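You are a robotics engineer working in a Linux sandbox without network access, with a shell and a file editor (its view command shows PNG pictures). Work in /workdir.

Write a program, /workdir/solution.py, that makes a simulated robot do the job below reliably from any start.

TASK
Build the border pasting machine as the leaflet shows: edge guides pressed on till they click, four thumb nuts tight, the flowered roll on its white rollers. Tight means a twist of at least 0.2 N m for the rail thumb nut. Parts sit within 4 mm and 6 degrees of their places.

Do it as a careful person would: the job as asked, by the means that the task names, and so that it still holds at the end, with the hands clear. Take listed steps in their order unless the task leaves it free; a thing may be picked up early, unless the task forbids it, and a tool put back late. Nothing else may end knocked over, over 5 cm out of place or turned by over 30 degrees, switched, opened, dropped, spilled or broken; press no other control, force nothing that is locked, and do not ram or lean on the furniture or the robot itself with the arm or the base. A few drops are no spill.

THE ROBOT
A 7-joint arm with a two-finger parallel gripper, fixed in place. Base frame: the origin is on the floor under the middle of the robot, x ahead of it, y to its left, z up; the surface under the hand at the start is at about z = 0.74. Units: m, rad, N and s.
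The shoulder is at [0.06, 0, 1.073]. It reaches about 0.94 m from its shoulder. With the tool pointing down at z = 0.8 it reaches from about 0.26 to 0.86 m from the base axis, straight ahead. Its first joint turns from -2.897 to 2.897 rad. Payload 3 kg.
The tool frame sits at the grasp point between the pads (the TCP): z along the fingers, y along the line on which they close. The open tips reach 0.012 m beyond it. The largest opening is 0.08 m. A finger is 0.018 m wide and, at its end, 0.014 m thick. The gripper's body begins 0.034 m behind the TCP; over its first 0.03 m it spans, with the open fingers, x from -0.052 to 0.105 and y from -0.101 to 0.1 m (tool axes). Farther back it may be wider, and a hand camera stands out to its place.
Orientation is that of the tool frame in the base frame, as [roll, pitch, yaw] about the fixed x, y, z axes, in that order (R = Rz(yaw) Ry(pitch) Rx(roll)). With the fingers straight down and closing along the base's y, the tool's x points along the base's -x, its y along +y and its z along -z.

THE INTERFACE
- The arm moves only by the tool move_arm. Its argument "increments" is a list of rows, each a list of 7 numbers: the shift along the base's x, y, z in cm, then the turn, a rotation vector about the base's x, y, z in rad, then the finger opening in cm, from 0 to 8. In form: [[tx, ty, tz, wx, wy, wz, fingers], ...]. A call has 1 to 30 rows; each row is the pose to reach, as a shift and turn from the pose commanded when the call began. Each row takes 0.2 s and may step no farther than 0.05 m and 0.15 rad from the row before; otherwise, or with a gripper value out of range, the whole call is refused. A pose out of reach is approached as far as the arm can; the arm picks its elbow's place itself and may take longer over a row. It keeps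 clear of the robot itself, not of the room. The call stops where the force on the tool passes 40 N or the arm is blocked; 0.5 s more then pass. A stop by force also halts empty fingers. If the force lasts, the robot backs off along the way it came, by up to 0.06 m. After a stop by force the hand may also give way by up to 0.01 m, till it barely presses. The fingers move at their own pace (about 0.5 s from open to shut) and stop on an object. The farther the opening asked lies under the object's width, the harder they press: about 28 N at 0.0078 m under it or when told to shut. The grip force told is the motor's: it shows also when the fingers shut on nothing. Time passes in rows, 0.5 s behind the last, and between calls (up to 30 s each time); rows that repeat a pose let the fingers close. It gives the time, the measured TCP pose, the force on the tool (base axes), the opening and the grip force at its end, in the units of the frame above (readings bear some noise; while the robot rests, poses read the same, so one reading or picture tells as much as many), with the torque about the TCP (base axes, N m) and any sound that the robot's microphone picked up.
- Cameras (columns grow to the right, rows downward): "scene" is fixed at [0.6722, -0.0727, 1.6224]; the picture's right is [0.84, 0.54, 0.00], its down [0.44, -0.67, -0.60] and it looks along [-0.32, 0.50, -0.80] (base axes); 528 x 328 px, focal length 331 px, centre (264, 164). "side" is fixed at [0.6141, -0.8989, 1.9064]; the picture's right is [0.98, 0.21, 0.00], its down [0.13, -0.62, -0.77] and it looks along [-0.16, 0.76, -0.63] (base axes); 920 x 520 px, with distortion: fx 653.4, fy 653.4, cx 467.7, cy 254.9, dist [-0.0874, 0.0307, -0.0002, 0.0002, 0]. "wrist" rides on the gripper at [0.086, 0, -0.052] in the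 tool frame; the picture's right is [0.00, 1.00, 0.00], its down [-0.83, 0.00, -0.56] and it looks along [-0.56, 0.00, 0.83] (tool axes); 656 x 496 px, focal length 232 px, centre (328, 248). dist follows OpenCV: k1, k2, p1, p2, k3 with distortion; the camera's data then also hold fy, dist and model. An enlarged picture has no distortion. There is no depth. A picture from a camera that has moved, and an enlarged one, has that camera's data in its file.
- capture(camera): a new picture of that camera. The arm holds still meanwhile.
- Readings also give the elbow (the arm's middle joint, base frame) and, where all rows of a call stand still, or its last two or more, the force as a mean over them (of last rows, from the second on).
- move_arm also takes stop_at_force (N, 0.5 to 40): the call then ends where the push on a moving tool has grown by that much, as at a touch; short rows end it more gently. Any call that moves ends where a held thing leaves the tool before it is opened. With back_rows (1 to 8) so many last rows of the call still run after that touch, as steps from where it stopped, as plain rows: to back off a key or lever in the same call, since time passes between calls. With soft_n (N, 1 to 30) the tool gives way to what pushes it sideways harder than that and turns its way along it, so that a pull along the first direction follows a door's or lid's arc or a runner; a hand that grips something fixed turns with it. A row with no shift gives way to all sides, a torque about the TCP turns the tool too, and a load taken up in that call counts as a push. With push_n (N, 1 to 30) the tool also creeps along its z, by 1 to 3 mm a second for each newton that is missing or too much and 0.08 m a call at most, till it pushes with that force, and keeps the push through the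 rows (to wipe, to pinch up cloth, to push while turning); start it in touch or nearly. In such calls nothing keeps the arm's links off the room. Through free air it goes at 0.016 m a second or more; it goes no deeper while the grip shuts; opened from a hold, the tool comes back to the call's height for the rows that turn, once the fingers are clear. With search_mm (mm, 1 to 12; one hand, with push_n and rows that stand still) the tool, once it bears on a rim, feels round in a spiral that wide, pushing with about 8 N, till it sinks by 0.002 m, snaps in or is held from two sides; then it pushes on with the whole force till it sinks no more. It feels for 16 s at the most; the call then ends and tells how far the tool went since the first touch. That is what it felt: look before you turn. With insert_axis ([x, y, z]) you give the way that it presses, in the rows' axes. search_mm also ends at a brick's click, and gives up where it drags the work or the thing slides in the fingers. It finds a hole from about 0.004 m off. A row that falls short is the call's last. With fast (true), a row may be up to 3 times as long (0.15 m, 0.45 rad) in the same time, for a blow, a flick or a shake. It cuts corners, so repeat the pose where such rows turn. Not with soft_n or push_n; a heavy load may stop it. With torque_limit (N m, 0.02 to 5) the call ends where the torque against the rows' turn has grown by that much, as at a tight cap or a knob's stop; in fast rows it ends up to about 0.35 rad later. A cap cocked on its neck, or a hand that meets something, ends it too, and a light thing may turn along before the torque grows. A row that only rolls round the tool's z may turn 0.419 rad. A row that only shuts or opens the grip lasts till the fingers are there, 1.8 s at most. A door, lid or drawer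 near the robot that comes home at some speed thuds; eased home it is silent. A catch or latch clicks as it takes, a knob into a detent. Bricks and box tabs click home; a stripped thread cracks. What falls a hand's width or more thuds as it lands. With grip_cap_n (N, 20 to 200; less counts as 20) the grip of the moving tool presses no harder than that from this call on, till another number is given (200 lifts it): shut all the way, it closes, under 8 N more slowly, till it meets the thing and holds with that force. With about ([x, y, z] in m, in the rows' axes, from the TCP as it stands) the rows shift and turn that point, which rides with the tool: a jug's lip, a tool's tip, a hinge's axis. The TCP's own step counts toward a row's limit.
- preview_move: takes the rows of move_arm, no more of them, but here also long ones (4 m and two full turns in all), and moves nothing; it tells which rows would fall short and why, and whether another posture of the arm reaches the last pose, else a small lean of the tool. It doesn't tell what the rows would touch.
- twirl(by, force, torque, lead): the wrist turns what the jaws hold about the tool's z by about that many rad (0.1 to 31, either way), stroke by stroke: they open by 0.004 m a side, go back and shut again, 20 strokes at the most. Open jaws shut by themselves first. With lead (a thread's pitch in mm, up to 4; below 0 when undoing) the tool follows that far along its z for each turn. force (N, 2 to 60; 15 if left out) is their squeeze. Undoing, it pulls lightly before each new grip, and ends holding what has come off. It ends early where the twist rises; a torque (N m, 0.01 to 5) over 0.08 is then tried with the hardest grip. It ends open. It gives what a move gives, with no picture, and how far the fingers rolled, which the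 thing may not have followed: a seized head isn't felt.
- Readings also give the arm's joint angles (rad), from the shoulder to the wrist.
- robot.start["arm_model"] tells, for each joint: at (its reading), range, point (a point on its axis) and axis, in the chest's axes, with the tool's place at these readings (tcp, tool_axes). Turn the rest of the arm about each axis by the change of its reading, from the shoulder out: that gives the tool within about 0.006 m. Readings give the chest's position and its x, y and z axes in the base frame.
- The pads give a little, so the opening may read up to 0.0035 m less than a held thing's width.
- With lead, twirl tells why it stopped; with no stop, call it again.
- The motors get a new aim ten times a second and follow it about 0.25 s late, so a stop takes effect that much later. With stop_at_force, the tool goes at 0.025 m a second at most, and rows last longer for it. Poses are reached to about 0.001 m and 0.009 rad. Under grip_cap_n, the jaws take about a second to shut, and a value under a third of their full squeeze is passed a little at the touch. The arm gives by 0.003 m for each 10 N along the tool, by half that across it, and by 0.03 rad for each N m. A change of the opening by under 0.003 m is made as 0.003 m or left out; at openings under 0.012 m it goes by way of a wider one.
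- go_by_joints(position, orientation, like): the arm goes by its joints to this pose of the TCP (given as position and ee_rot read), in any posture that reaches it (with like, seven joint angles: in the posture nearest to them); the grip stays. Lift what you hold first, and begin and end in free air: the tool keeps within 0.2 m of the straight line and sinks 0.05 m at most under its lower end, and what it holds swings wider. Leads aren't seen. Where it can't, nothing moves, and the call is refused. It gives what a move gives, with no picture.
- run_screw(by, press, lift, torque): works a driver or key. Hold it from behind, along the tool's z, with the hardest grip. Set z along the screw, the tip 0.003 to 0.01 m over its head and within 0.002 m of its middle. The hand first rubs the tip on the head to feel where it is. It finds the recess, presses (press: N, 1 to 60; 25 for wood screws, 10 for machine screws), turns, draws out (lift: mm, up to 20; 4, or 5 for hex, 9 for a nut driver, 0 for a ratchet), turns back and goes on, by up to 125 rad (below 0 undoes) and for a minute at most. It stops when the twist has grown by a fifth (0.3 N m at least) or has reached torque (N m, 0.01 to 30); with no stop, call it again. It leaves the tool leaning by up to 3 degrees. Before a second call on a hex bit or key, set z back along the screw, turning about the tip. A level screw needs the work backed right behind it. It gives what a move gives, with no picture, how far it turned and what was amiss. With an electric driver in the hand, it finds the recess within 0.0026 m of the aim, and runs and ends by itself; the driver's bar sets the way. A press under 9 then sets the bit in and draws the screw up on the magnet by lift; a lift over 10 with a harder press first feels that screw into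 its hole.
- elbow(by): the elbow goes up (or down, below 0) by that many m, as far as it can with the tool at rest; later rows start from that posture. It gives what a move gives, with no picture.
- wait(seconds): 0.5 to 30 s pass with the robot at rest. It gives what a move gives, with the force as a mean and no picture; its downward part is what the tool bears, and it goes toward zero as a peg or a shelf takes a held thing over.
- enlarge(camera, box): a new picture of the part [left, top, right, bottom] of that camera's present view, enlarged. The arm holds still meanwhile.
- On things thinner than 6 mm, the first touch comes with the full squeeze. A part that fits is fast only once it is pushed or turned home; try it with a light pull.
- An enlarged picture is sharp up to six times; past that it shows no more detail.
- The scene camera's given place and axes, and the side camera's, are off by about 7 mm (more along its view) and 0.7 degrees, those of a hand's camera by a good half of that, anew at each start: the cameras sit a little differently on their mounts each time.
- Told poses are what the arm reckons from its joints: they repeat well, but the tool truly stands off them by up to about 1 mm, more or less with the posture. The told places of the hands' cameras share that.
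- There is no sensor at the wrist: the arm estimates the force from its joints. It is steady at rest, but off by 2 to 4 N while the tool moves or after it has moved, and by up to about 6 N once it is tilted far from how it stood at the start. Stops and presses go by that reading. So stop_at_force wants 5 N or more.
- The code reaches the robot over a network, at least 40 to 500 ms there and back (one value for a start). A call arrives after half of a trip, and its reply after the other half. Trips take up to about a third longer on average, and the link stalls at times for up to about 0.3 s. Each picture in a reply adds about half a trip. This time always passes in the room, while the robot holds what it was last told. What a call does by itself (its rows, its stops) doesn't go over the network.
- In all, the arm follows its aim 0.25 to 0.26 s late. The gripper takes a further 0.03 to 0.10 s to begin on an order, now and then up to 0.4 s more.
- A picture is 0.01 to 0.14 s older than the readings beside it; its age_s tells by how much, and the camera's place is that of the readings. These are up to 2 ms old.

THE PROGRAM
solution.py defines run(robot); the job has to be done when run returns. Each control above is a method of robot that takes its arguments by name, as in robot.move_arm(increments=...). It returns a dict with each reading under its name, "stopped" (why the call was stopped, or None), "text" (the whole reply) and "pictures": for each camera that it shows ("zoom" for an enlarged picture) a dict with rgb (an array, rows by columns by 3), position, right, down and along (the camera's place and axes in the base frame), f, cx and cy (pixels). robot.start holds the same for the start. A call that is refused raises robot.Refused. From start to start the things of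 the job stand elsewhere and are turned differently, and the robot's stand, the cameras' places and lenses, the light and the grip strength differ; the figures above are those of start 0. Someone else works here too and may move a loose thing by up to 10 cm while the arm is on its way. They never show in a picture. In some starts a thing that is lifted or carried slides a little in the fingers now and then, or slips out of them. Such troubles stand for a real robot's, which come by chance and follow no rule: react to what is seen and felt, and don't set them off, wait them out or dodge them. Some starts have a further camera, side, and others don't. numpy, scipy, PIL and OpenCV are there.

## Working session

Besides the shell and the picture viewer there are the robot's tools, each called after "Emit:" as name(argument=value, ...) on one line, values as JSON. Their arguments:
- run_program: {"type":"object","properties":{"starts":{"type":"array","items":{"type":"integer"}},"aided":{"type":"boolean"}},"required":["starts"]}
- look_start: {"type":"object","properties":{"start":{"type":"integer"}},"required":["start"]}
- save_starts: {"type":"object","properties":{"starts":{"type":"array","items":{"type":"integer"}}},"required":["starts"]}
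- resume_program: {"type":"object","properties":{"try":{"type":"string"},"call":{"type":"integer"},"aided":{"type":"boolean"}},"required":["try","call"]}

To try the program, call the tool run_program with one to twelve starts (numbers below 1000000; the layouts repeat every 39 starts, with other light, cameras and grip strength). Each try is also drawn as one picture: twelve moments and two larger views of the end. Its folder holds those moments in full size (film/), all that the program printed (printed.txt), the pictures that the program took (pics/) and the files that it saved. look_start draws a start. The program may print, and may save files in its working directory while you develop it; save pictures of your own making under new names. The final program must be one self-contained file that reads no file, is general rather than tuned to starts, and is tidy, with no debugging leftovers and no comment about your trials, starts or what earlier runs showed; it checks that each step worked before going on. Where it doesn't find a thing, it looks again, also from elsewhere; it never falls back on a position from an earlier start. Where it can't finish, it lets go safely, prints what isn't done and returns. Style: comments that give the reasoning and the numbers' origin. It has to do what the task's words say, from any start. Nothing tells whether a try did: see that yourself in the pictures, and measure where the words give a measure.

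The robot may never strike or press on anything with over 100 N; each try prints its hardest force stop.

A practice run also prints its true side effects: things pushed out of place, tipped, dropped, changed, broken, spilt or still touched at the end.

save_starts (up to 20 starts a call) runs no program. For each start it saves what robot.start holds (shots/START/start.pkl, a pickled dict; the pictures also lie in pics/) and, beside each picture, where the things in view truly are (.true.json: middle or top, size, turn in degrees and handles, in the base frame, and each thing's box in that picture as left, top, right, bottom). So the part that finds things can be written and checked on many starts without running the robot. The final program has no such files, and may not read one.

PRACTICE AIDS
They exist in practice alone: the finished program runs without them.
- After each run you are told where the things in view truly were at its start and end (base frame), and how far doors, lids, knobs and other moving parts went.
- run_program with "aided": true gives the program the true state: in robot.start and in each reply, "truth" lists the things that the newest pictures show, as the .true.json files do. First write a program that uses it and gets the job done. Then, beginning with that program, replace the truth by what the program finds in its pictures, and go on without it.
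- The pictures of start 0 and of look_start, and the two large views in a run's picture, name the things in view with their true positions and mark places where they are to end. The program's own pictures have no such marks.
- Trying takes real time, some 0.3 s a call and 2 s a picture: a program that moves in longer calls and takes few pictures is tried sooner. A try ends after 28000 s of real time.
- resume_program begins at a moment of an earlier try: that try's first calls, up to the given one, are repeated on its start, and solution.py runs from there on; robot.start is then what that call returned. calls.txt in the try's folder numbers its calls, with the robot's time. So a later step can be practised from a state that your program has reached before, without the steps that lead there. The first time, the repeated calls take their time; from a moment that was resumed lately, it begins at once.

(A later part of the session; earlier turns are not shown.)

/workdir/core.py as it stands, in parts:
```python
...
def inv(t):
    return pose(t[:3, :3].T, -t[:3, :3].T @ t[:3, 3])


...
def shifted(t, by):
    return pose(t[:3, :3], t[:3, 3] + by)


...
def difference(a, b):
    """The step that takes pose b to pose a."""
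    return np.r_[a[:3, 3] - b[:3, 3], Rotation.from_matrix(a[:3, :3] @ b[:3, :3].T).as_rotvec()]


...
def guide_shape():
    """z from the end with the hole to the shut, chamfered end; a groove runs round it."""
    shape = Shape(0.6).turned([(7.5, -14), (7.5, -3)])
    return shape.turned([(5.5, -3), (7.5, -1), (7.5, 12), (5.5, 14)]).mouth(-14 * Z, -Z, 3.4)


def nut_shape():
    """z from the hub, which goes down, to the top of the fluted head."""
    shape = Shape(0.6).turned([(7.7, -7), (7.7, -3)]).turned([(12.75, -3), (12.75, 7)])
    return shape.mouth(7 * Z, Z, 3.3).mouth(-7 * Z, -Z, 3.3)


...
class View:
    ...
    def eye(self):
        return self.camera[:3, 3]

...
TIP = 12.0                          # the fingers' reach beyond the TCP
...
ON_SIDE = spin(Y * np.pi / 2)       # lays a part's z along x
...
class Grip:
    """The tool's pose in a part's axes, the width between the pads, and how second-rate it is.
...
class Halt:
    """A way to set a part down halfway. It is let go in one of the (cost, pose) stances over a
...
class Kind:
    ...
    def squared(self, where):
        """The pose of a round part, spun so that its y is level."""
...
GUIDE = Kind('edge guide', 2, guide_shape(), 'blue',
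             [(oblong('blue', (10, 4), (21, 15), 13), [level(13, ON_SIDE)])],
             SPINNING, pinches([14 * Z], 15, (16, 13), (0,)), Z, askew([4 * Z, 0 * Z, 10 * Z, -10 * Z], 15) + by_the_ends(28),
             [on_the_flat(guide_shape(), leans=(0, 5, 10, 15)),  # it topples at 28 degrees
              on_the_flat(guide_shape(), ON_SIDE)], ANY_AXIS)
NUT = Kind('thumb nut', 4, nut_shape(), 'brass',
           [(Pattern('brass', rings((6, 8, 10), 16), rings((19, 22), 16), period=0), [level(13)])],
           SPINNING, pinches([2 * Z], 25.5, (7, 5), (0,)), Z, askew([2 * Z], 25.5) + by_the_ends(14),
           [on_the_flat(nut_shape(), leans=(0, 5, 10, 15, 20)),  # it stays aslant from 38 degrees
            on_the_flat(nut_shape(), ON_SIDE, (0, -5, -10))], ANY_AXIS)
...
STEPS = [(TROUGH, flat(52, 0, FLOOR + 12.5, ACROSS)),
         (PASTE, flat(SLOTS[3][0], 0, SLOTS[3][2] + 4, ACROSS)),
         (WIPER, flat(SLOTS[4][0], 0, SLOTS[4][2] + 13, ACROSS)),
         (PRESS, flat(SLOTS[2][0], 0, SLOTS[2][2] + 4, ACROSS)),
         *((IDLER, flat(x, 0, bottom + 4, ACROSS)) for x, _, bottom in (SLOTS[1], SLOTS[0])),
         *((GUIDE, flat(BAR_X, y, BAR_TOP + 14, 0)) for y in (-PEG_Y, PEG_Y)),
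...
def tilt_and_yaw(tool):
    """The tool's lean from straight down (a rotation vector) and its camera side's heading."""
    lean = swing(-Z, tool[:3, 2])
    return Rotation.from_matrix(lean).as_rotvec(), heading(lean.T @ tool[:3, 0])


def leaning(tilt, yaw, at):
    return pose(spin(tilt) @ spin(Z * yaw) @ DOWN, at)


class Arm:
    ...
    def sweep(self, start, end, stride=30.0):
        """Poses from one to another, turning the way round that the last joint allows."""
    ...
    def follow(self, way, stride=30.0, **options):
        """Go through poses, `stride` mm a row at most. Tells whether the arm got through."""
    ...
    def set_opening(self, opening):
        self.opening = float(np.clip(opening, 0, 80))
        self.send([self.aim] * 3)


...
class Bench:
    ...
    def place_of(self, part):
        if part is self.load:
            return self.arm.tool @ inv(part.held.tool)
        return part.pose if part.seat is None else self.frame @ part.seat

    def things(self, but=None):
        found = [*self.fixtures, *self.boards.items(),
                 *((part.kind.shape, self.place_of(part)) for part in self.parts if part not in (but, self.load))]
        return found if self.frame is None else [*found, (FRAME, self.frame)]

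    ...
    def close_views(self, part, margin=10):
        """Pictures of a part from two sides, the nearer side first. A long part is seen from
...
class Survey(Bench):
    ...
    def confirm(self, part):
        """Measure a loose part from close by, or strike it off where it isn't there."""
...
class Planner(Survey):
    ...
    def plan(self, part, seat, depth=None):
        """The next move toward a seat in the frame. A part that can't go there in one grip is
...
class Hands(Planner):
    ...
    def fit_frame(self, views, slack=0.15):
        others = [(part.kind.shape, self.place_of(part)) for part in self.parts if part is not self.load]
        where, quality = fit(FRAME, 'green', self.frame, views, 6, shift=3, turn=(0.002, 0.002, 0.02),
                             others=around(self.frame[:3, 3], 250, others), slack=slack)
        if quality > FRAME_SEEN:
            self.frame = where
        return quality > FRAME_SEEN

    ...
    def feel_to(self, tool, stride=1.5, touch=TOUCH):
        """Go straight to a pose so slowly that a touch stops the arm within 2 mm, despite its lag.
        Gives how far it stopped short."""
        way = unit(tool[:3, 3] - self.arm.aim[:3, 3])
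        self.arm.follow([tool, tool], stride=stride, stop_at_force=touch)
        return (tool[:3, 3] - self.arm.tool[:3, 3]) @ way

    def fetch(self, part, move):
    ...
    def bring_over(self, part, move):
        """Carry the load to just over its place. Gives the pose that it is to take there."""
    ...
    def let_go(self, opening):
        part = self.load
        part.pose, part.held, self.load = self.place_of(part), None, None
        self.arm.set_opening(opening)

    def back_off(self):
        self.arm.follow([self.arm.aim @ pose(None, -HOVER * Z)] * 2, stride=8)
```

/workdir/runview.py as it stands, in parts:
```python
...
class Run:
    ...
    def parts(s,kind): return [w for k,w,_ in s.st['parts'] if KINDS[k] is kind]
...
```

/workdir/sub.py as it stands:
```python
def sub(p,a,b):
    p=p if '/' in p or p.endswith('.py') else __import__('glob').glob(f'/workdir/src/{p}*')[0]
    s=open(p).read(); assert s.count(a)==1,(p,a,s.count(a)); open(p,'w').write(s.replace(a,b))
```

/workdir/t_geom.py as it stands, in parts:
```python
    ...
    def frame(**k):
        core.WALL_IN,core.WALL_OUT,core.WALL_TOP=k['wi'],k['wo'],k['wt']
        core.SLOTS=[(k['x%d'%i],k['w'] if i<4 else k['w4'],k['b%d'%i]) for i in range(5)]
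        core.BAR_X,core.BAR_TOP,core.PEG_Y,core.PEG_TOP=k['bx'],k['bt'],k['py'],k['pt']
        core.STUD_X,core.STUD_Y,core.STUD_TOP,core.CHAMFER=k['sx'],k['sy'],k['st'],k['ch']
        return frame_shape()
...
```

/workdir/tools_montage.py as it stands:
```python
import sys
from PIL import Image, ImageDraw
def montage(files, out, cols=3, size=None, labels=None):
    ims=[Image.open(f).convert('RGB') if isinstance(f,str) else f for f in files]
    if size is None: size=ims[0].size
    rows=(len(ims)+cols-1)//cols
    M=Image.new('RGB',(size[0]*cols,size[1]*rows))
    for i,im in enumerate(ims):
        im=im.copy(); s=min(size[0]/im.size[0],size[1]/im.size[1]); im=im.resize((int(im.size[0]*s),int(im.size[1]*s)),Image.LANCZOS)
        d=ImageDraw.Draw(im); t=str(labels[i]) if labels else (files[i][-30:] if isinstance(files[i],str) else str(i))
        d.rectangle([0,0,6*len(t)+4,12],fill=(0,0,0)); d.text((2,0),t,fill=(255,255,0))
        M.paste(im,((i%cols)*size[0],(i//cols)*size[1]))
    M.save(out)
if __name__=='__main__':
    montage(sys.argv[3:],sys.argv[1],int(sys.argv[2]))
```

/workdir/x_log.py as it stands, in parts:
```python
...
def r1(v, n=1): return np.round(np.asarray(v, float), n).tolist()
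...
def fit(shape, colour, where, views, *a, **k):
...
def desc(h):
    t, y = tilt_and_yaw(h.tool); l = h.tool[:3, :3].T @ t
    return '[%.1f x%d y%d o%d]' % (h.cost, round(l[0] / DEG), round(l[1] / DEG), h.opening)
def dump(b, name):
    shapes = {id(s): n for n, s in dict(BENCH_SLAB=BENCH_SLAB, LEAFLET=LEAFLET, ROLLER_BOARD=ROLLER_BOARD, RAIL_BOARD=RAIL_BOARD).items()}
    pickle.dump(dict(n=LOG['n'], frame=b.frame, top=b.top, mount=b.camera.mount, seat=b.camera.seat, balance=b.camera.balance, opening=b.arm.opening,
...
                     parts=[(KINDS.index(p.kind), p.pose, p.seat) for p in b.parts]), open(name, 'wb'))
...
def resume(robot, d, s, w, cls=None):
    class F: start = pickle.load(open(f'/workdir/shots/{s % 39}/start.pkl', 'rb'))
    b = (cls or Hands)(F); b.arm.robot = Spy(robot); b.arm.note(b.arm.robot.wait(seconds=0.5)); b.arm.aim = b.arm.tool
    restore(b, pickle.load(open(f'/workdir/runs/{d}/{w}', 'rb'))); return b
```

```bash
cd /workdir && cat x_log.py x_try.py offline.py runview.py build.py sub.py t_truth.py; ls runs
```

```text
# ---- development only
import pickle, time, sys
LOG = {'n': 0, 'truth': {}, 'quiet': False, 'tools': {}}
def r1(v, n=1): return np.round(np.asarray(v, float), n).tolist()
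KEYS = ('time', 'position', 'ee_rot', 'contact', 'moment', 'gripper', 'finger_', 'joint', 'elbow', 'chest')
class Spy:
    def __init__(self, robot): self.robot, self.start = robot, robot.start
    def __getattr__(self, name):
        def call(**k):
            r = getattr(self.robot, name)(**k); LOG['n'] += 1
            for t in r.get('truth', ()): LOG['truth'][(t['name'], tuple(np.round(t['centre'], 2)))] = t
            if name == 'enlarge':
                LOG['pic'] = LOG['n']; LOG['tools'][LOG['n']] = LOG['last']; pickle.dump(LOG['tools'], open('tools.pkl', 'wb'))
            if 'position' in r: LOG['last'] = (r['position'], r['ee_rot'], r['gripper_width'])
            if name == 'enlarge': pass
            elif 'position' in r and name != 'wait':
                opts = {a: b for a, b in k.items() if a != 'increments'}
                if set(opts) - {'stop_at_force'} or r['stopped'] or 'heard' in r['text']:
                    print(f"   #{LOG['n']} {name} rows={len(k.get('increments', ()))} {opts} t={r['time']:.0f} z={r['position'][2]*1000:.1f} F={r1(r['contact_force'])} w={r['gripper_width']*1000:.1f} q3={r['joint angles'][2]:.2f} {str(r['stopped'] or '')[:90]}", [l for l in r['text'].split('\n') if ':' not in l or l.startswith('heard') or name == 'twirl' and not l.startswith(KEYS)] or '')
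            return r
        return call
_fit = fit
def fit(shape, colour, where, views, *a, **k):
    w, q = _fit(shape, colour, where, views, *a, **k)
    caller = sys._getframe(1).f_code.co_name
    if caller not in ('<genexpr>', '<listcomp>', 'samples', 'take_stock', 'stand_frame', 'check_grip', 'follow_frame'):
        ax = k.get('axes', np.eye(3)); d = difference(w, where)
        print(f"   fit {caller} {colour} pic{LOG.get('pic')} n={len(views)} q={q:.2f} d={r1(d[:3] @ ax)} r={r1(d[3:] @ ax / DEG)}")
        if LOG.get('draw') and caller != 'recognise':
            for i, v in enumerate(views):
                im = np.clip(v.rgb, 0, 255).astype(np.uint8).copy(); e = Edges(v, shape, colour, w, 1.0, k.get('others', ()))
                for p in (e.pixels if e.count else ()): cv2.circle(im, (int((p[0]-.5)*16), int((p[1]-.5)*16)), 14, (255, 0, 255), -1, cv2.LINE_AA, 4)
                cv2.imwrite(f"fit_{LOG.get('pic'):04d}_{i}_{caller}.jpg", im[..., ::-1])
    return w, q
def desc(h):
    t, y = tilt_and_yaw(h.tool); l = h.tool[:3, :3].T @ t
    return '[%.1f x%d y%d o%d]' % (h.cost, round(l[0] / DEG), round(l[1] / DEG), h.opening)
def dump(b, name):
    shapes = {id(s): n for n, s in dict(BENCH_SLAB=BENCH_SLAB, LEAFLET=LEAFLET, ROLLER_BOARD=ROLLER_BOARD, RAIL_BOARD=RAIL_BOARD).items()}
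    pickle.dump(dict(n=LOG['n'], frame=b.frame, top=b.top, mount=b.camera.mount, seat=b.camera.seat, balance=b.camera.balance, opening=b.arm.opening,
                     boards=[(shapes[id(s)], w) for s, w in b.boards.items()], fixtures=[(shapes.get(id(s)) or s.solids[0][0], w) for s, w in b.fixtures],
                     parts=[(KINDS.index(p.kind), p.pose, p.seat) for p in b.parts]), open(name, 'wb'))
def restore(b, st):
    b.frame, b.top = st['frame'], st['top']; b.camera.mount, b.camera.seat, b.camera.balance = st['mount'], st['seat'], st['balance']
    b.fixtures = [(globals()[s] if isinstance(s, str) else Shape().solid(s), w) for s, w in st['fixtures']]; b.parts = []; b.arm.opening = st['opening']
    b.boards = {globals()[s]: w for s, w in st['boards']}
    for k, w, seat in st['parts']:
        b.parts.append(Part(KINDS[k], w)); b.parts[-1].seat = seat

_check_grip = Hands.check_grip
def check_grip(self):
    was = self.load.held.tool; _check_grip(self); now = self.load.held.tool; d = difference(inv(now), inv(was))
    q = _fit(self.load.kind.shape, self.load.kind.colour, self.place_of(self.load), [LOG['view']], 1, shift=.05, turn=.002, slack=.01)[1]
    print(f"   grip pic{LOG['pic']} q={q:.2f} d={r1(d[:3])} r={r1(d[3:] / DEG)} w={self.arm.width:.1f}")
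Hands.check_grip = check_grip
_picture = Camera.picture
def picture(self, points):
    LOG['view'] = _picture(self, points); return LOG['view']
Camera.picture = picture

def resume(robot, d, s, w, cls=None):
    class F: start = pickle.load(open(f'/workdir/shots/{s % 39}/start.pkl', 'rb'))
    b = (cls or Hands)(F); b.arm.robot = Spy(robot); b.arm.note(b.arm.robot.wait(seconds=0.5)); b.arm.aim = b.arm.tool
    restore(b, pickle.load(open(f'/workdir/runs/{d}/{w}', 'rb'))); return b
def step(b, kind, seat, i):
    arm = b.arm
    for _ in range(4):
        part = [p for p in b.parts if p.kind is kind and p.seat is None][0]
        m = b.plan(part, seat)
        print(kind.name, 'g%.1f' % m.grip.cost, desc(m.pick), desc(m.put), 'halt' if m.halt else 'seat', 'call', LOG['n'])
        b.fetch(part, m)
        goal = b.bring_over(part, m)
        if kind is NUT and not m.halt:
            dump(b, 'w_over.pkl'); pickle.dump((goal, part.held.tool, b.parts.index(part), b.arm.aim), open('over.pkl', 'wb')); print('over at', LOG['n']); return False
        print('   short', b.feel_to(goal @ part.held.tool))
        if kind is GUIDE and not m.halt:
            arm.heard = []
            for k in range(6):
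                arm.follow([shifted(arm.aim, -3 * Z)], stride=1.5); print('   press', r1(difference(arm.tool, goal @ part.held.tool)[:3]), r1(arm.force))
                if arm.heard: break
            arm.follow([arm.tool] * 2)
        b.let_go(m.put.opening); b.back_off()
        if m.halt:
            part.pose = kind.squared(m.place @ m.halt.rest); b.confirm(part); continue
        part.seat = seat
        views = b.close_views(part, 60); b.fit_frame(views, 0.7)
        w, q = fit(kind.shape, kind.colour, b.frame @ seat, views, 4, shift=2, turn=0.03, others=b.things(part)[1:], axes=b.frame[:3, :3])
        dump(b, f'w_{i}.pkl'); print('done at', LOG['n'])
        return True
def run(robot):
    b = resume(robot, '016_start0', 0, 'w_6.pkl')
    for i, (kind, seat) in list(enumerate(STEPS))[7:]:
        if not step(b, kind, seat, i): break
from runview import *
exec(open('x_log.py').read().split('_fit = fit')[0]); exec('def desc'+open('x_log.py').read().split('def desc')[1].split('_check_grip =')[0])
def world(d,w='w_stock.pkl',cls=None):
    s=int(d.split('start')[1])%39
    class F: start=pickle.load(open(f'/workdir/shots/{s}/start.pkl','rb'))
    b=(cls or Planner)(F); restore(b,pickle.load(open(f'runs/{d}/{w}','rb'))); return b
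def plot(b,out=None,scale=1.0,centre=None,size=(900,700),extra=()):
    im=np.full((size[1],size[0],3),255,np.uint8); c=b.frame[:2,3] if centre is None else np.array(centre[:2])
    P=lambda p:np.int32((np.asarray(p)[...,:2]-c)*[scale,-scale]+np.array(size)/2)
    for sh,w in b.things()[1:]+list(extra):
        for cs,_ in sh.solids: cv2.polylines(im,[cv2.convexHull(P(apply(w,cs)))],True,(0,0,0) if sh is not FRAME else (0,128,0),1)
    for p in b.parts:
        if p.kind.axis is Z: cv2.line(im,P(p.pose[:3,3]),P(apply(p.pose,25*Z)),(255,0,0),1)
    cv2.circle(im,P([60,0]),6,(0,0,255),-1)
    if out: Image.fromarray(im).save(out)
    return im
from core import *
import core,dev,time,glob,pickle
from PIL import Image
from tools_montage import montage
from t_truth import truth
exec(open('dbg.py').read())
class Run:
    """Pictures of a run by the number in its printed log."""
    def __init__(s,d,state='w_stock.pkl'):
        d=d if '/' in d else 'runs/'+d
        s.d=d; s.st=pickle.load(open(state if '/' in state else d+'/'+state,'rb')); s.tools=pickle.load(open(d+'/tools.pkl','rb'))
        files=sorted(glob.glob(d+'/pics/*_zoom.png'),key=lambda f:int(f.split('/')[-1].split('_')[0]))
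        s.files=dict(zip(s.tools,files[len(files)-len(s.tools):]))
    def __call__(s,n):
        st=s.st; v=View(dev.load(s.files[n]),st['balance']); p,r,w=s.tools[n]
        v.tool=pose(Rotation.from_euler('xyz',r).as_matrix(),np.array(p)*1000); v.told=v.tool@st['seat']; v.camera=v.told@st['mount']
        v.screens=[(fingers_shape(w*1000),v.tool),(PALM,v.tool)]; return v
    def raw(s,n): return np.array(Image.open(s.files[n]).convert('RGB'))
    def parts(s,kind): return [w for k,w,_ in s.st['parts'] if KINDS[k] is kind]
def show(ims,out='v/m.png',cols=3,size=None,labels=None):
    montage([Image.fromarray(i) for i in ims],out,cols,size,labels)
if __name__=='__main__':
    import sys
    R=Run(sys.argv[1]); ns=[int(a) for a in sys.argv[2:]]; show([R.raw(n) for n in ns],cols=min(4,len(ns)),size=(492,372),labels=ns)
import glob,sys
src=''.join(open(f).read() for f in sorted(glob.glob('/workdir/src/*.py')))
open('/workdir/core.py','w').write(src)
extra=''.join('\n\n'+open(f).read() for f in sys.argv[1:])
open('/workdir/solution.py','w').write(src+extra)
def sub(p,a,b):
    p=p if '/' in p or p.endswith('.py') else __import__('glob').glob(f'/workdir/src/{p}*')[0]
    s=open(p).read(); assert s.count(a)==1,(p,a,s.count(a)); open(p,'w').write(s.replace(a,b))
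import json,glob,pickle,numpy as np
def truth(s):
    out=[]
    for f in sorted(glob.glob(f'shots/{s}/pics/*.true.json')):
        for t in json.load(open(f))['things']:
            if not any(o['name']==t['name'] and o['centre']==t['centre'] for o in out): out.append(t)
    return out
if __name__=='__main__':
  for s in range(39):
    T=truth(s); d=pickle.load(open(f'shots/{s}/start.pkl','rb'))
    g=lambda n:[t for t in T if t['name']==n]
    f=lambda t:"(%.3f %.3f %.3f y%d t%d)"%(*t['centre'],t['yaw'],t['tilt'])
    print(s,len(T),'side' in d['pictures'],'F',f(g('pasting machine frame')[0]),'R',f(g('ribbed paste roller')[0]),'T',f(g('paste trough')[0]),'G',*[f(t) for t in g('edge guide')], 'N',[ (t['tilt'],t['centre'][2]) for t in g('rail thumb nut')])
003_start0
004_start0
005_start0
006_start0
007_start0
008_start0
008_start14
008_start36
009_start1
009_start13
009_start19
009_start24
009_start25
009_start27
009_start3
009_start34
009_start38
009_start8
010_start0
011_start0
012_start0
013_start0
014_start0
015_start0
016_start0
017_start0
```

View /workdir/start0/pics/000_side.png

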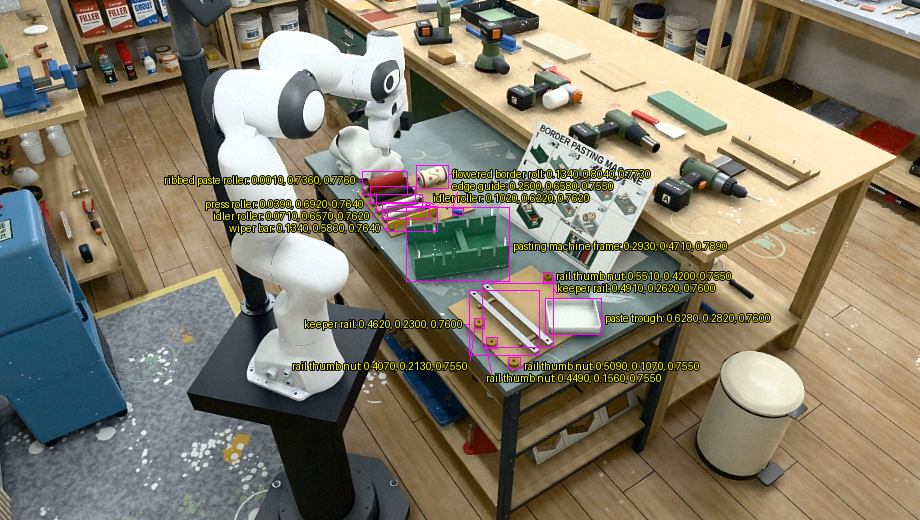

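```bash
cd /workdir && ls runs/017_start0 runs/016_start0 | head -60; tail -30 runs/017_start0/printed.txt; cat dbg.py; ls v | head -50; python t_truth.py | cut -c1-260
```

```text
runs/016_start0:
calls.txt
film
film.png
pics
printed.txt
solution.py
tools.pkl
w_6.pkl

runs/017_start0:
calls.txt
film
film.png
pics
printed.txt
solution.py
tools.pkl
w_stock.pkl
edge guide g3.0 [4.2 x-19 y10 o33] [0.0 x0 y0 o36] halt call 1
   fit check_part blue pic4 n=1 q=0.93 d=[0.0, -0.5, 0.5] r=[0.4, 1.6, 1.8]
   fit check_part blue pic7 n=2 q=0.92 d=[0.2, -0.4, 0.5] r=[0.6, 0.9, 1.9]
   grip pic13 q=0.89 d=[-0.1, -0.2, 0.3] r=[-1.0, 0.0, -1.5] w=27.4
   grip pic16 q=0.91 d=[-0.0, 0.0, -0.0] r=[-0.1, 0.0, -0.1] w=27.4
   short 0.25350460474203373
   fit recognise blue pic26 n=2 q=0.17 d=[-0.0, 0.2, -0.3] r=[-0.2, 2.1, -3.9]
Traceback (most recent call last):
  File "solution.py", line 1819, in run
    if not step(b, kind, seat, i): break
           ~~~~^^^^^^^^^^^^^^^^^^
  File "solution.py", line 1794, in step
    part = [p for p in b.parts if p.kind is kind and p.seat is None][0]
           ~~~~~~~~~~~~~~~~~~~~~~~~~~~~~~~~~~~~~~~~~~~~~~~~~~~~~~~~~^^^
IndexError: list index out of range
def overlay(view, items, crop=False):
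    im=np.clip(view.rgb,0,255).astype(np.uint8).copy(); pts=[]
    for shape,where,*rest in items:
        e=Edges(view,shape,'white',where,1.0,rest[0] if rest else ())
        if not e.count: continue
        pts.append(e.pixels)
        for p,r in zip(e.pixels,e.rim):
            cv2.circle(im,(int((p[0]-.5)*16),int((p[1]-.5)*16)),14,(255,0,255) if r else (0,255,255),-1,cv2.LINE_AA,4)
    if crop and pts:
        pts=np.vstack(pts); a=np.maximum(pts.min(0)-30,0).astype(int); b=(pts.max(0)+30).astype(int); im=im[a[1]:b[1],a[0]:b[0]]
    return im
a.png
a1.png
a2.png
b.png
l1.png
l2.png
l3.png
l4.png
m.png
m0.png
m1.png
0 16 True F (0.293 0.471 0.789 y-155 t0) R (0.001 0.736 0.776 y-48 t90) T (0.628 0.282 0.760 y103 t0) G (0.250 0.658 0.755 y175 t91) (0.143 0.546 0.751 y0 t109) N [(0, 0.755), (0, 0.755), (0, 0.755), (0, 0.755)]
1 16 True F (0.586 0.485 0.789 y-42 t0) R (0.243 0.686 0.776 y-45 t90) T (0.854 0.291 0.760 y9 t0) G (0.423 0.546 0.755 y52 t91) (0.300 0.789 0.755 y129 t90) N [(44, 0.751), (0, 0.747), (0, 0.755), (0, 0.755)]
2 16 True F (0.438 0.560 0.789 y-42 t0) R (0.081 0.746 0.776 y-41 t90) T (0.706 0.381 0.760 y27 t0) G (0.287 0.753 0.755 y-71 t91) (0.350 0.724 0.755 y-40 t91) N [(0, 0.755), (0, 0.755), (0, 0.755), (0, 0.755)]
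3 16 True F (0.462 0.499 0.789 y-46 t0) R (0.136 0.741 0.776 y-46 t90) T (0.793 0.300 0.760 y-139 t0) G (0.326 0.795 0.755 y77 t91) (0.343 0.739 0.755 y-95 t91) N [(0, 0.755), (0, 0.755), (90, 0.753), (0, 0.755)]
4 16 True F (0.392 0.426 0.789 y46 t0) R (0.057 0.630 0.776 y-42 t90) T (0.680 0.245 0.760 y24 t0) G (0.301 0.709 0.747 y-123 t91) (0.317 0.578 0.755 y-37 t90) N [(0, 0.755), (0, 0.755), (0, 0.755), (0, 0.755)]
5 16 True F (0.399 0.504 0.789 y-54 t0) R (0.031 0.695 0.776 y-48 t90) T (0.645 0.283 0.760 y-147 t0) G (0.254 0.668 0.755 y-51 t91) (0.307 0.665 0.755 y-119 t91) N [(0, 0.755), (0, 0.755), (0, 0.755), (46, 0.751)]
6 16 True F (0.384 0.433 0.789 y141 t0) R (0.113 0.703 0.776 y-47 t90) T (0.634 0.309 0.760 y-43 t0) G (0.375 0.623 0.751 y-95 t111) (0.130 0.780 0.751 y84 t110) N [(0, 0.755), (0, 0.755), (14, 0.749), (0, 0.755)]
7 16 True F (0.475 0.475 0.789 y-153 t0) R (0.147 0.741 0.776 y-53 t90) T (0.769 0.301 0.760 y-137 t0) G (0.403 0.791 0.748 y-127 t90) (0.379 0.701 0.755 y82 t91) N [(0, 0.755), (0, 0.755), (0, 0.747), (0, 0.755)]
8 16 True F (0.376 0.404 0.789 y-42 t0) R (0.049 0.636 0.776 y-44 t90) T (0.699 0.294 0.760 y-61 t5) G (0.396 0.587 0.748 y-3 t90) (0.283 0.613 0.755 y-77 t91) N [(0, 0.747), (0, 0.755), (90, 0.753), (0, 0.755)]
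9 16 True F (0.428 0.471 0.789 y-155 t0) R (0.096 0.678 0.776 y-42 t90) T (0.740 0.340 0.760 y38 t7) G (0.194 0.807 0.755 y164 t91) (0.237 0.468 0.747 y-35 t90) N [(0, 0.747), (0, 0.755), (0, 0.755), (0, 0.747)]
10 16 True F (0.492 0.444 0.789 y75 t0) R (0.147 0.678 0.776 y-43 t90) T (0.831 0.311 0.760 y113 t0) G (0.363 0.760 0.747 y41 t90) (0.460 0.694 0.747 y-137 t91) N [(0, 0.755), (0, 0.755), (0, 0.755), (44, 0.751)]
11 16 True F (0.452 0.404 0.789 y53 t0) R (0.126 0.636 0.776 y-41 t90) T (0.798 0.285 0.760 y-100 t6) G (0.381 0.589 0.755 y98 t91) (0.321 0.716 0.755 y179 t91) N [(0, 0.755), (0, 0.755), (0, 0.755), (0, 0.755)]
12 16 True F (0.437 0.395 0.789 y55 t0) R (0.090 0.619 0.776 y-44 t90) T (0.633 0.299 0.760 y-11 t0) G (0.324 0.541 0.755 y-43 t92) (0.239 0.409 0.747 y101 t91) N [(0, 0.755), (47, 0.751), (0, 0.755), (42, 0.751)]
13 16 True F (0.410 0.525 0.789 y-145 t0) R (0.113 0.767 0.776 y-52 t90) T (0.687 0.422 0.760 y-137 t0) G (0.317 0.711 0.755 y-47 t91) (0.370 0.729 0.755 y55 t91) N [(0, 0.755), (0, 0.755), (0, 0.755), (39, 0.75)]
14 16 True F (0.519 0.549 0.789 y-46 t0) R (0.183 0.774 0.776 y-44 t90) T (0.824 0.387 0.760 y-175 t0) G (0.410 0.675 0.754 y-44 t59) (0.324 0.779 0.755 y-138 t91) N [(0, 0.755), (0, 0.755), (0, 0.755), (0, 0.755)]
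15 16 True F (0.560 0.050 0.789 y-177 t0) R (0.513 0.456 0.776 y-96 t90) T (0.673 -0.189 0.760 y-13 t0) G (0.680 0.342 0.755 y-60 t91) (0.692 0.298 0.755 y-31 t90) N [(0, 0.755), (0, 0.755), (0, 0.755), (0, 0.755)]
16 16 True F (0.349 0.386 0.789 y-149 t0) R (0.024 0.593 0.776 y-42 t90) T (0.641 0.247 0.760 y-36 t0) G (0.277 0.591 0.755 y-103 t91) (0.295 0.643 0.747 y-93 t91) N [(48, 0.751), (0, 0.755), (28, 0.749), (0, 0.755)]
17 16 True F (0.455 0.546 0.789 y-133 t0) R (0.107 0.721 0.776 y-45 t90) T (0.768 0.276 0.760 y-88 t0) G (0.308 0.591 0.753 y-52 t123) (0.343 0.717 0.755 y-118 t91) N [(0, 0.755), (0, 0.755), (0, 0.755), (0, 0.755)]
18 16 True F (0.411 0.530 0.789 y-48 t0) R (0.103 0.762 0.776 y-44 t90) T (0.634 0.455 0.760 y143 t0) G (0.021 0.699 0.747 y-43 t91) (0.359 0.771 0.755 y-62 t91) N [(15, 0.749), (0, 0.755), (0, 0.755), (0, 0.747)]
19 16 True F (0.478 0.446 0.789 y-50 t0) R (0.137 0.651 0.776 y-45 t90) T (0.785 0.239 0.760 y57 t0) G (0.350 0.695 0.755 y133 t91) (0.246 0.789 0.755 y168 t91) N [(0, 0.755), (0, 0.755), (0, 0.755), (0, 0.755)]
20 16 True F (0.404 0.308 0.789 y-51 t0) R (0.137 0.580 0.776 y-45 t90) T (0.687 0.253 0.760 y166 t0) G (0.248 0.753 0.747 y60 t90) (0.416 0.554 0.755 y-48 t91) N [(0, 0.747), (0, 0.755), (0, 0.755), (0, 0.755)]
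21 16 True F (0.469 0.429 0.789 y-51 t0) R (0.131 0.650 0.776 y-40 t90) T (0.767 0.305 0.760 y-124 t0) G (0.211 0.782 0.755 y139 t91) (0.358 0.772 0.748 y-122 t90) N [(0, 0.755), (0, 0.755), (0, 0.747), (15, 0.749)]
22 16 True F (0.299 0.424 0.789 y-114 t0) R (-0.012 0.631 0.776 y-44 t90) T (0.558 0.320 0.760 y21 t0) G (0.264 0.615 0.755 y33 t91) (0.087 0.751 0.755 y171 t91) N [(0, 0.755), (0, 0.755), (0, 0.747), (0, 0.747)]
23 16 True F (0.313 0.387 0.789 y35 t0) R (0.039 0.632 0.776 y-52 t90) T (0.550 0.361 0.760 y-135 t0) G (0.161 0.744 0.755 y-10 t91) (0.258 0.639 0.755 y-127 t91) N [(0, 0.755), (43, 0.751), (0, 0.755), (43, 0.751)]
24 16 True F (0.281 0.503 0.789 y-134 t0) R (-0.043 0.695 0.776 y-51 t90) T (0.548 0.338 0.760 y-45 t0) G (0.050 0.484 0.755 y-164 t91) (0.034 0.779 0.755 y18 t91) N [(0, 0.755), (0, 0.747), (0, 0.755), (0, 0.755)]
25 16 True F (0.483 0.362 0.789 y-43 t0) R (0.172 0.627 0.776 y-51 t90) T (0.814 0.189 0.760 y55 t0) G (0.341 0.414 0.747 y122 t90) (0.418 0.675 0.748 y60 t90) N [(90, 0.753), (0, 0.755), (14, 0.749), (0, 0.755)]
26 16 True F (0.455 0.486 0.789 y-48 t0) R (0.111 0.687 0.776 y-45 t90) T (0.659 0.294 0.760 y-46 t0) G (0.399 0.662 0.755 y-45 t92) (0.407 0.697 0.747 y162 t90) N [(0, 0.755), (0, 0.755), (0, 0.755), (0, 0.747)]
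27 16 True F (0.433 0.335 0.789 y135 t0) R (0.124 0.567 0.776 y-46 t90) T (0.641 0.211 0.760 y-75 t0) G (0.314 0.629 0.755 y-128 t91) (0.377 0.551 0.755 y-24 t91) N [(90, 0.753), (0, 0.755), (0, 0.755), (0, 0.755)]
28 16 True F (0.347 0.401 0.789 y134 t0) R (0.066 0.651 0.776 y-45 t90) T (0.595 0.376 0.760 y-131 t0) G (0.334 0.625 0.755 y103 t91) (0.148 0.805 0.747 y-153 t90) N [(0, 0.755), (0, 0.755), (47, 0.751), (0, 0.755)]
29 16 True F (0.463 0.312 0.789 y53 t0) R (0.153 0.578 0.776 y-48 t90) T (0.778 0.171 0.760 y-5 t0) G (0.055 0.561 0.747 y32 t91) (0.089 0.478 0.747 y-155 t91) N [(0, 0.755), (0, 0.755), (47, 0.751), (0, 0.755)]
30 16 True F (0.306 0.479 0.789 y-43 t0) R (-0.029 0.693 0.776 y-46 t90) T (0.595 0.303 0.760 y142 t0) G (0.159 0.728 0.755 y-9 t91) (0.200 0.612 0.755 y128 t91) N [(0, 0.755), (40, 0.751), (0, 0.755), (0, 0.755)]
31 16 True F (0.407 0.393 0.789 y23 t0) R (0.087 0.622 0.776 y-48 t90) T (0.735 0.197 0.760 y-40 t0) G (0.189 0.773 0.747 y131 t91) (0.305 0.619 0.755 y144 t91) N [(0, 0.755), (0, 0.747), (0, 0.755), (0, 0.755)]
32 16 True F (0.406 0.466 0.789 y-130 t0) R (0.093 0.678 0.776 y-45 t90) T (0.723 0.349 0.760 y-54 t6) G (0.315 0.744 0.752 y70 t116) (0.371 0.739 0.748 y-139 t90) N [(0, 0.755), (45, 0.751), (0, 0.755), (0, 0.755)]
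33 16 True F (0.539 0.437 0.789 y-50 t0) R (0.173 0.630 0.776 y-50 t90) T (0.806 0.245 0.760 y-77 t5) G (0.274 0.417 0.755 y39 t91) (0.334 0.601 0.755 y-67 t91) N [(0, 0.747), (0, 0.755), (0, 0.755), (0, 0.755)]
34 16 True F (0.491 0.497 0.789 y-137 t0) R (0.149 0.745 0.776 y-47 t90) T (0.755 0.280 0.760 y-138 t0) G (0.376 0.725 0.755 y11 t91) (0.411 0.733 0.755 y158 t91) N [(0, 0.755), (0, 0.755), (0, 0.747), (0, 0.755)]
35 16 True F (0.374 0.416 0.789 y-142 t0) R (0.054 0.660 0.776 y-43 t90) T (0.683 0.228 0.760 y128 t0) G (0.174 0.808 0.755 y46 t91) (0.287 0.654 0.755 y34 t91) N [(0, 0.755), (0, 0.755), (0, 0.755), (0, 0.755)]
36 16 True F (0.265 0.377 0.789 y134 t0) R (0.001 0.667 0.776 y-47 t90) T (0.591 0.281 0.760 y-140 t0) G (0.154 0.490 0.752 y-19 t120) (0.087 0.785 0.755 y133 t92) N [(46, 0.751), (0, 0.755), (0, 0.755), (0, 0.755)]
37 16 True F (0.305 0.438 0.789 y49 t0) R (-0.004 0.651 0.776 y-45 t90) T (0.628 0.250 0.760 y154 t0) G (0.248 0.702 0.747 y29 t90) (0.264 0.597 0.755 y-81 t90) N [(0, 0.755), (0, 0.755), (0, 0.755), (37, 0.75)]
38 16 True F (0.433 0.546 0.789 y22 t0) R (0.102 0.757 0.776 y-45 t90) T (0.684 0.401 0.760 y-44 t0) G (0.338 0.816 0.747 y12 t91) (0.363 0.810 0.747 y122 t90) N [(0, 0.755), (0, 0.755), (0, 0.755), (0, 0.755)]
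```

```bash
cd /workdir && python - <<'E'
from sub import sub
sub('28','''    place and falls into its `rest`. The places are in the frame's axes; with none, any spot will do."""

    def __init__(self, rest, stances, places=()):
        self.rest, self.stances, self.places = rest, stances, places


def on_the_flat(shape, rot=np.eye(3), leans=(0,)):''','''    place and falls into its `rest`. The places are in the frame's axes; with none, any spot will do."""

    def __init__(self, rest, stances, places=(), rolls=False):
        self.rest, self.stances, self.places, self.rolls = rest, stances, places, rolls


def on_the_flat(shape, rot=np.eye(3), leans=(0,), rolls=False):''')
sub('28','return Halt(stances[0][1], stances)','return Halt(stances[0][1], stances, rolls=rolls)')
sub('28','on_the_flat(guide_shape(), ON_SIDE)]','on_the_flat(guide_shape(), ON_SIDE, rolls=True)]')
sub('28','on_the_flat(nut_shape(), ON_SIDE, (0, -5, -10))]','on_the_flat(nut_shape(), ON_SIDE, rolls=True)]')
sub('30','''    def follow(self, way, stride=30.0, **options):
        """Go through poses, `stride` mm a row at most. Tells whether the arm got through."""''','''    def follow(self, way, stride=30.0, turn=0.11, **options):
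        """Go through poses, by `stride` and `turn` a row at most. Tells whether the arm got through."""''')
sub('30','np.linalg.norm(step[3:]) / 0.11)) + 1','np.linalg.norm(step[3:]) / turn)) + 1')
sub('50','''        self.halt = None  # stays None where the place is the part's seat''','''        self.halt = self.onward = None  # these stay None where the place is the part's seat''')
sub('50','''                onward = self.plan(part, seat, level)
                part.pose, part.held = was, held
                if onward:''','''                move.onward = self.plan(part, seat, level)
                part.pose, part.held = was, held
                if move.onward:''')
sub('60','''        part.held, self.load = Grip(move.grip.tool @ inv(tool) @ arm.tool, move.grip.width, 0), part
''','''        self.grasp(part, move, tool)

    def catch(self, part, move):
        """Let go of a part that has been laid on its side, and take it for the next move. It would
        roll off by some 5 mm a second, so the fingers stay down and turn across it at once."""
        arm, where = self.arm, self.place_of(part)
        low = where[:3, 3] + (TIP + 4 - part.kind.half[0]) * Z
        upright = [leaning(0 * Z, tilt_and_yaw(tool)[1], low) for tool in (arm.aim, move.pick.tool)]
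        self.let_go(58)
        arm.follow([upright[0], *arm.sweep(*upright)[::4], upright[1]], turn=0.42, fast=True)
        arm.set_opening(move.pick.opening)
        arm.follow([move.pick.tool] * 2, stride=3)
        self.grasp(part, move, move.pick.tool)

    def grasp(self, part, move, tool):
        """Close the fingers, which have come to about this pose, and lift the part."""
        arm = self.arm
        part.held, self.load = Grip(move.grip.tool @ inv(tool) @ arm.tool, move.grip.width, 0), part
''')
E
cat > x_try.py <<'E'
def step(b, kind, seat, i):
    arm = b.arm
    m = None
    for _ in range(4):
        if b.load is None:
            part = [p for p in b.parts if p.kind is kind and p.seat is None][0]
            m = b.plan(part, seat)
            print(kind.name, 'g%.1f' % m.grip.cost, desc(m.pick), desc(m.put), 'halt' if m.halt else 'seat', 'call', LOG['n'])
            b.fetch(part, m)
        goal = b.bring_over(part, m)
        if kind is NUT and not m.halt:
            dump(b, 'w_over.pkl'); pickle.dump((goal, part.held.tool, b.parts.index(part), b.arm.aim), open('over.pkl', 'wb')); print('over at', LOG['n']); return False
        print('   short', b.feel_to(goal @ part.held.tool))
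        if kind is GUIDE and not m.halt:
            arm.heard = []
            for k in range(6):
                arm.follow([shifted(arm.aim, -3 * Z)], stride=1.5); print('   press', r1(difference(arm.tool, goal @ part.held.tool)[:3]), r1(arm.force))
                if arm.heard: break
            arm.follow([arm.tool] * 2)
        if m.halt and m.halt.rolls:
            m = m.onward; print('catch', 'g%.1f' % m.grip.cost, desc(m.pick), desc(m.put)); b.catch(part, m); continue
        b.let_go(m.put.opening); b.back_off()
        if m.halt:
            part.pose = kind.squared(m.place @ m.halt.rest); b.confirm(part); continue
        part.seat = seat
        views = b.close_views(part, 60); b.fit_frame(views, 0.7)
        w, q = fit(kind.shape, kind.colour, b.frame @ seat, views, 4, shift=2, turn=0.03, others=b.things(part)[1:], axes=b.frame[:3, :3])
        dump(b, f'w_{i}.pkl'); print('done at', LOG['n'])
        return True
def run(robot):
    b = resume(robot, '016_start0', 0, 'w_6.pkl')
    for i, (kind, seat) in list(enumerate(STEPS))[7:]:
        if not step(b, kind, seat, i): break
E
python build.py x_log.py x_try.py && python -c "import solution"
```

```text
(no output)
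```

Emit:
resume_program(try="016_start0", call=382)

```text
start 0: the program ran to its end; ended at 977 s after 156 calls; force stops 0; side effects: pm nut0 is still touched; picture: runs/018_start0/film.png
truly, at the start (base frame, m): pasting machine frame middle [0.293, 0.471, 0.789], turned -155.0 degrees; ribbed paste roller middle [0.001, 0.736, 0.776], turned -48.0 degrees; press roller middle [0.039, 0.692, 0.764], turned -48.0 degrees; idler roller middle [0.071, 0.657, 0.762], turned -48.0 degrees; idler roller middle [0.102, 0.622, 0.762], turned -48.0 degrees; wiper bar middle [0.134, 0.586, 0.764], turned -48.0 degrees; flowered border roll middle [0.134, 0.804, 0.773], turned -48.0 degrees; paste trough middle [0.628, 0.282, 0.76], turned 103.0 degrees; keeper rail middle [0.462, 0.23, 0.76], turned -42.0 degrees; keeper rail middle [0.491, 0.262, 0.76], turned -42.0 degrees; edge guide middle [0.25, 0.658, 0.755], turned 175.0 degrees; edge guide middle [0.143, 0.546, 0.751], turned 0.0 degrees; rail thumb nut middle [0.551, 0.42, 0.755], turned 40.0 degrees; rail thumb nut middle [0.407, 0.213, 0.755], turned -42.0 degrees; rail thumb nut middle [0.449, 0.156, 0.755], turned 101.0 degrees; rail thumb nut middle [0.509, 0.107, 0.755], turned 117.0 degrees
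truly, at the end (base frame, m): pasting machine frame middle [0.293, 0.471, 0.789], turned -155.0 degrees; ribbed paste roller middle [0.247, 0.451, 0.783], turned -155.0 degrees; press roller middle [0.272, 0.461, 0.803], turned -155.0 degrees; idler roller middle [0.334, 0.491, 0.79], turned -155.0 degrees; idler roller middle [0.372, 0.508, 0.79], turned 25.0 degrees; wiper bar middle [0.224, 0.439, 0.798], turned 25.0 degrees; flowered border roll middle [0.135, 0.803, 0.773], turned -48.0 degrees; paste trough middle [0.245, 0.45, 0.763], turned -155.0 degrees; keeper rail middle [0.264, 0.534, 0.819], turned 25.0 degrees; keeper rail middle [0.323, 0.407, 0.819], turned -155.0 degrees; edge guide middle [0.285, 0.526, 0.802], turned 128.0 degrees; rail thumb nut middle [0.369, 0.583, 0.851], turned -45.0 degrees; rail thumb nut middle [0.407, 0.213, 0.755], turned -42.0 degrees; rail thumb nut middle [0.449, 0.156, 0.755], turned 101.0 degrees; rail thumb nut middle [0.509, 0.107, 0.755], turned 117.0 degrees; pasting machine leaflet middle [0.593, 0.638, 0.873], turned -39.0 degrees
': 7.0} t=822 z=813.5 F=[0.6, -0.4, 2.9] w=13.9 q3=0.40 stopped in row 24: the force on the tool changed by as much as was asked; the commanded po 
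   short 1.8280151968167502
   press [0.3, 0.3, 1.6] [-0.2, -2.5, 10.5]
   press [0.4, 0.3, 1.5] [-1.9, -4.9, 17.8]
   #64 move_arm rows=3 {} t=825 z=812.1 F=[-1.9, -5.9, 22.6] w=13.9 q3=0.39  ['heard: snap']
   press [0.3, -0.1, 0.4] [-1.9, -5.9, 22.6]
   fit fit_frame green pic73 n=2 q=0.86 d=[0.1, 0.2, -0.1] r=[0.1, -0.1, -0.1]
   fit step blue pic73 n=2 q=0.80 d=[0.0, 0.1, 0.7] r=[0.1, 0.2, 0.0]
done at 73
rail g0.7 [0.2 x0 y0 o28] [0.3 x0 y0 o24] seat call 73
   fit check_part white pic76 n=1 q=0.95 d=[-0.9, 0.6, -1.1] r=[0.6, 0.6, 0.1]
   fit check_part white pic79 n=2 q=0.97 d=[-0.0, 0.1, -0.3] r=[0.8, 0.5, 0.1]
   grip pic85 q=0.93 d=[0.1, 0.1, -0.4] r=[-0.0, 0.2, 0.1] w=15.6
   fit fit_frame green pic88 n=1 q=0.87 d=[0.2, -0.3, 0.5] r=[-0.1, 0.0, 0.1]
   fit fit_frame green pic91 n=2 q=0.89 d=[0.2, -0.1, -0.1] r=[-0.2, -0.1, -0.1]
   grip pic93 q=0.91 d=[0.1, 0.1, -0.4] r=[0.1, 0.1, -0.0] w=15.6
   short 0.21429964140941138
   fit fit_frame green pic104 n=2 q=0.84 d=[-0.6, 0.2, -0.5] r=[0.0, -0.0, 0.1]
   fit step white pic104 n=2 q=0.75 d=[-0.8, 0.5, 0.1] r=[-0.0, 0.3, -0.1]
done at 104
rail g0.0 [0.2 x-1 y0 o28] [0.9 x0 y0 o24] seat call 104
   fit check_part white pic108 n=1 q=0.95 d=[-1.2, 0.6, -1.2] r=[0.5, 0.5, 0.0]
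   fit check_part white pic111 n=2 q=0.97 d=[0.1, -0.4, -0.4] r=[0.7, 0.4, 0.0]
   grip pic117 q=0.93 d=[0.0, 0.2, 0.0] r=[-0.1, 0.3, 0.2] w=15.6
   fit fit_frame green pic120 n=1 q=0.82 d=[-0.2, 0.1, 0.8] r=[0.0, -0.0, -0.1]
   fit fit_frame green pic123 n=2 q=0.82 d=[0.2, 0.1, -0.4] r=[0.1, -0.1, 0.1]
   grip pic125 q=0.92 d=[0.1, 0.1, -0.4] r=[0.3, 0.1, 0.1] w=15.6
   short -0.2382805761385498
   fit fit_frame green pic135 n=2 q=0.76 d=[0.2, -0.1, 0.1] r=[0.0, 0.0, -0.1]
   fit step white pic135 n=2 q=0.79 d=[-0.6, 0.3, -0.6] r=[0.2, 0.1, -0.2]
done at 135
thumb nut g0.0 [0.6 x-1 y0 o37] [0.1 x0 y0 o33] seat call 135
   fit check_part brass pic138 n=1 q=0.73 d=[-0.2, -0.1, -1.3] r=[1.3, 2.4, -0.0]
   fit check_part brass pic141 n=2 q=0.74 d=[0.1, -0.2, -0.2] r=[0.8, 0.0, -0.0]
   grip pic147 q=0.87 d=[0.5, 0.3, -0.3] r=[-0.1, 0.9, 0.0] w=25.2
   fit fit_frame green pic150 n=1 q=0.70 d=[-0.6, -0.8, -0.7] r=[-0.0, 0.0, 0.2]
   fit fit_frame green pic153 n=2 q=0.84 d=[-0.1, 1.2, -0.3] r=[-0.0, 0.1, -0.4]
   grip pic155 q=0.79 d=[-0.1, -0.0, 0.0] r=[0.2, -0.4, -0.0] w=25.2
over at 156
```

```bash
cd /workdir && head -24 runs/018_start0/printed.txt; cp runs/016_start0/w_6.pkl runs/018_start0/w_stock.pkl; python runview.py 018_start0 104 135 150 153 155; tail -3 runs/018_start0/calls.txt | cut -c1-200
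```

```text
edge guide g3.0 [4.2 x-19 y10 o33] [0.0 x0 y0 o36] halt call 1
   fit check_part blue pic4 n=1 q=0.92 d=[0.4, -0.4, 0.6] r=[0.4, 1.8, 1.9]
   fit check_part blue pic7 n=2 q=0.92 d=[0.4, -0.5, 0.5] r=[0.6, 1.0, 2.0]
   grip pic13 q=0.70 d=[-0.5, -0.5, 0.4] r=[-0.4, -0.0, -1.9] w=27.4
   grip pic16 q=0.86 d=[0.2, 0.0, -0.2] r=[0.0, 0.0, -0.1] w=27.4
   short 0.39900373549392043
catch g2.0 [4.5 x0 y-30 o20] [0.0 x0 y55 o23]
   #20 move_arm rows=7 {'fast': True} t=750 z=764.7 F=[2.2, 0.3, 2.1] w=58.3 q3=0.68  
   grip pic26 q=0.89 d=[1.3, 0.5, -0.4] r=[0.2, 1.8, 0.3] w=13.9
   grip pic29 q=0.90 d=[0.0, 0.1, -0.0] r=[-0.1, -0.1, -0.2] w=13.9
   short 0.3186871473537849
   fit recognise blue pic39 n=2 q=0.87 d=[-0.0, 0.0, -0.0] r=[-0.0, -0.0, 3.4]
edge guide g0.0 [0.0 x0 y0 o27] [0.9 x0 y0 o23] seat call 39
   fit check_part blue pic42 n=1 q=0.89 d=[-1.1, 0.9, -0.7] r=[4.6, 4.7, -0.0]
   fit check_part blue pic45 n=2 q=0.89 d=[0.2, 0.0, 0.1] r=[0.0, -0.0, 0.1]
   grip pic51 q=0.87 d=[0.2, -0.2, -0.6] r=[-0.1, 0.1, -0.0] w=13.9
   fit fit_frame green pic54 n=1 q=0.84 d=[0.4, -0.2, 0.2] r=[-0.1, -0.1, 0.0]
   fit fit_frame green pic57 n=2 q=0.84 d=[0.1, 0.1, -0.0] r=[0.0, 0.0, -0.0]
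   grip pic59 q=0.87 d=[0.1, -0.0, -0.1] r=[-0.0, -0.1, 0.0] w=13.9
   #61 move_arm rows=24 {'stop_at_force': 7.0} t=822 z=813.5 F=[0.6, -0.4, 2.9] w=13.9 q3=0.40 stopped in row 24: the force on the tool changed by as much as was asked; the commanded po 
   short 1.8280151968167502
   press [0.3, 0.3, 1.6] [-0.2, -2.5, 10.5]
   press [0.4, 0.3, 1.5] [-1.9, -4.9, 17.8]
   #64 move_arm rows=3 {} t=825 z=812.1 F=[-1.9, -5.9, 22.6] w=13.9 q3=0.39  ['heard: snap']
536 975.6 s wait
537 975.6 s enlarge
538 976.9 s move_arm
```

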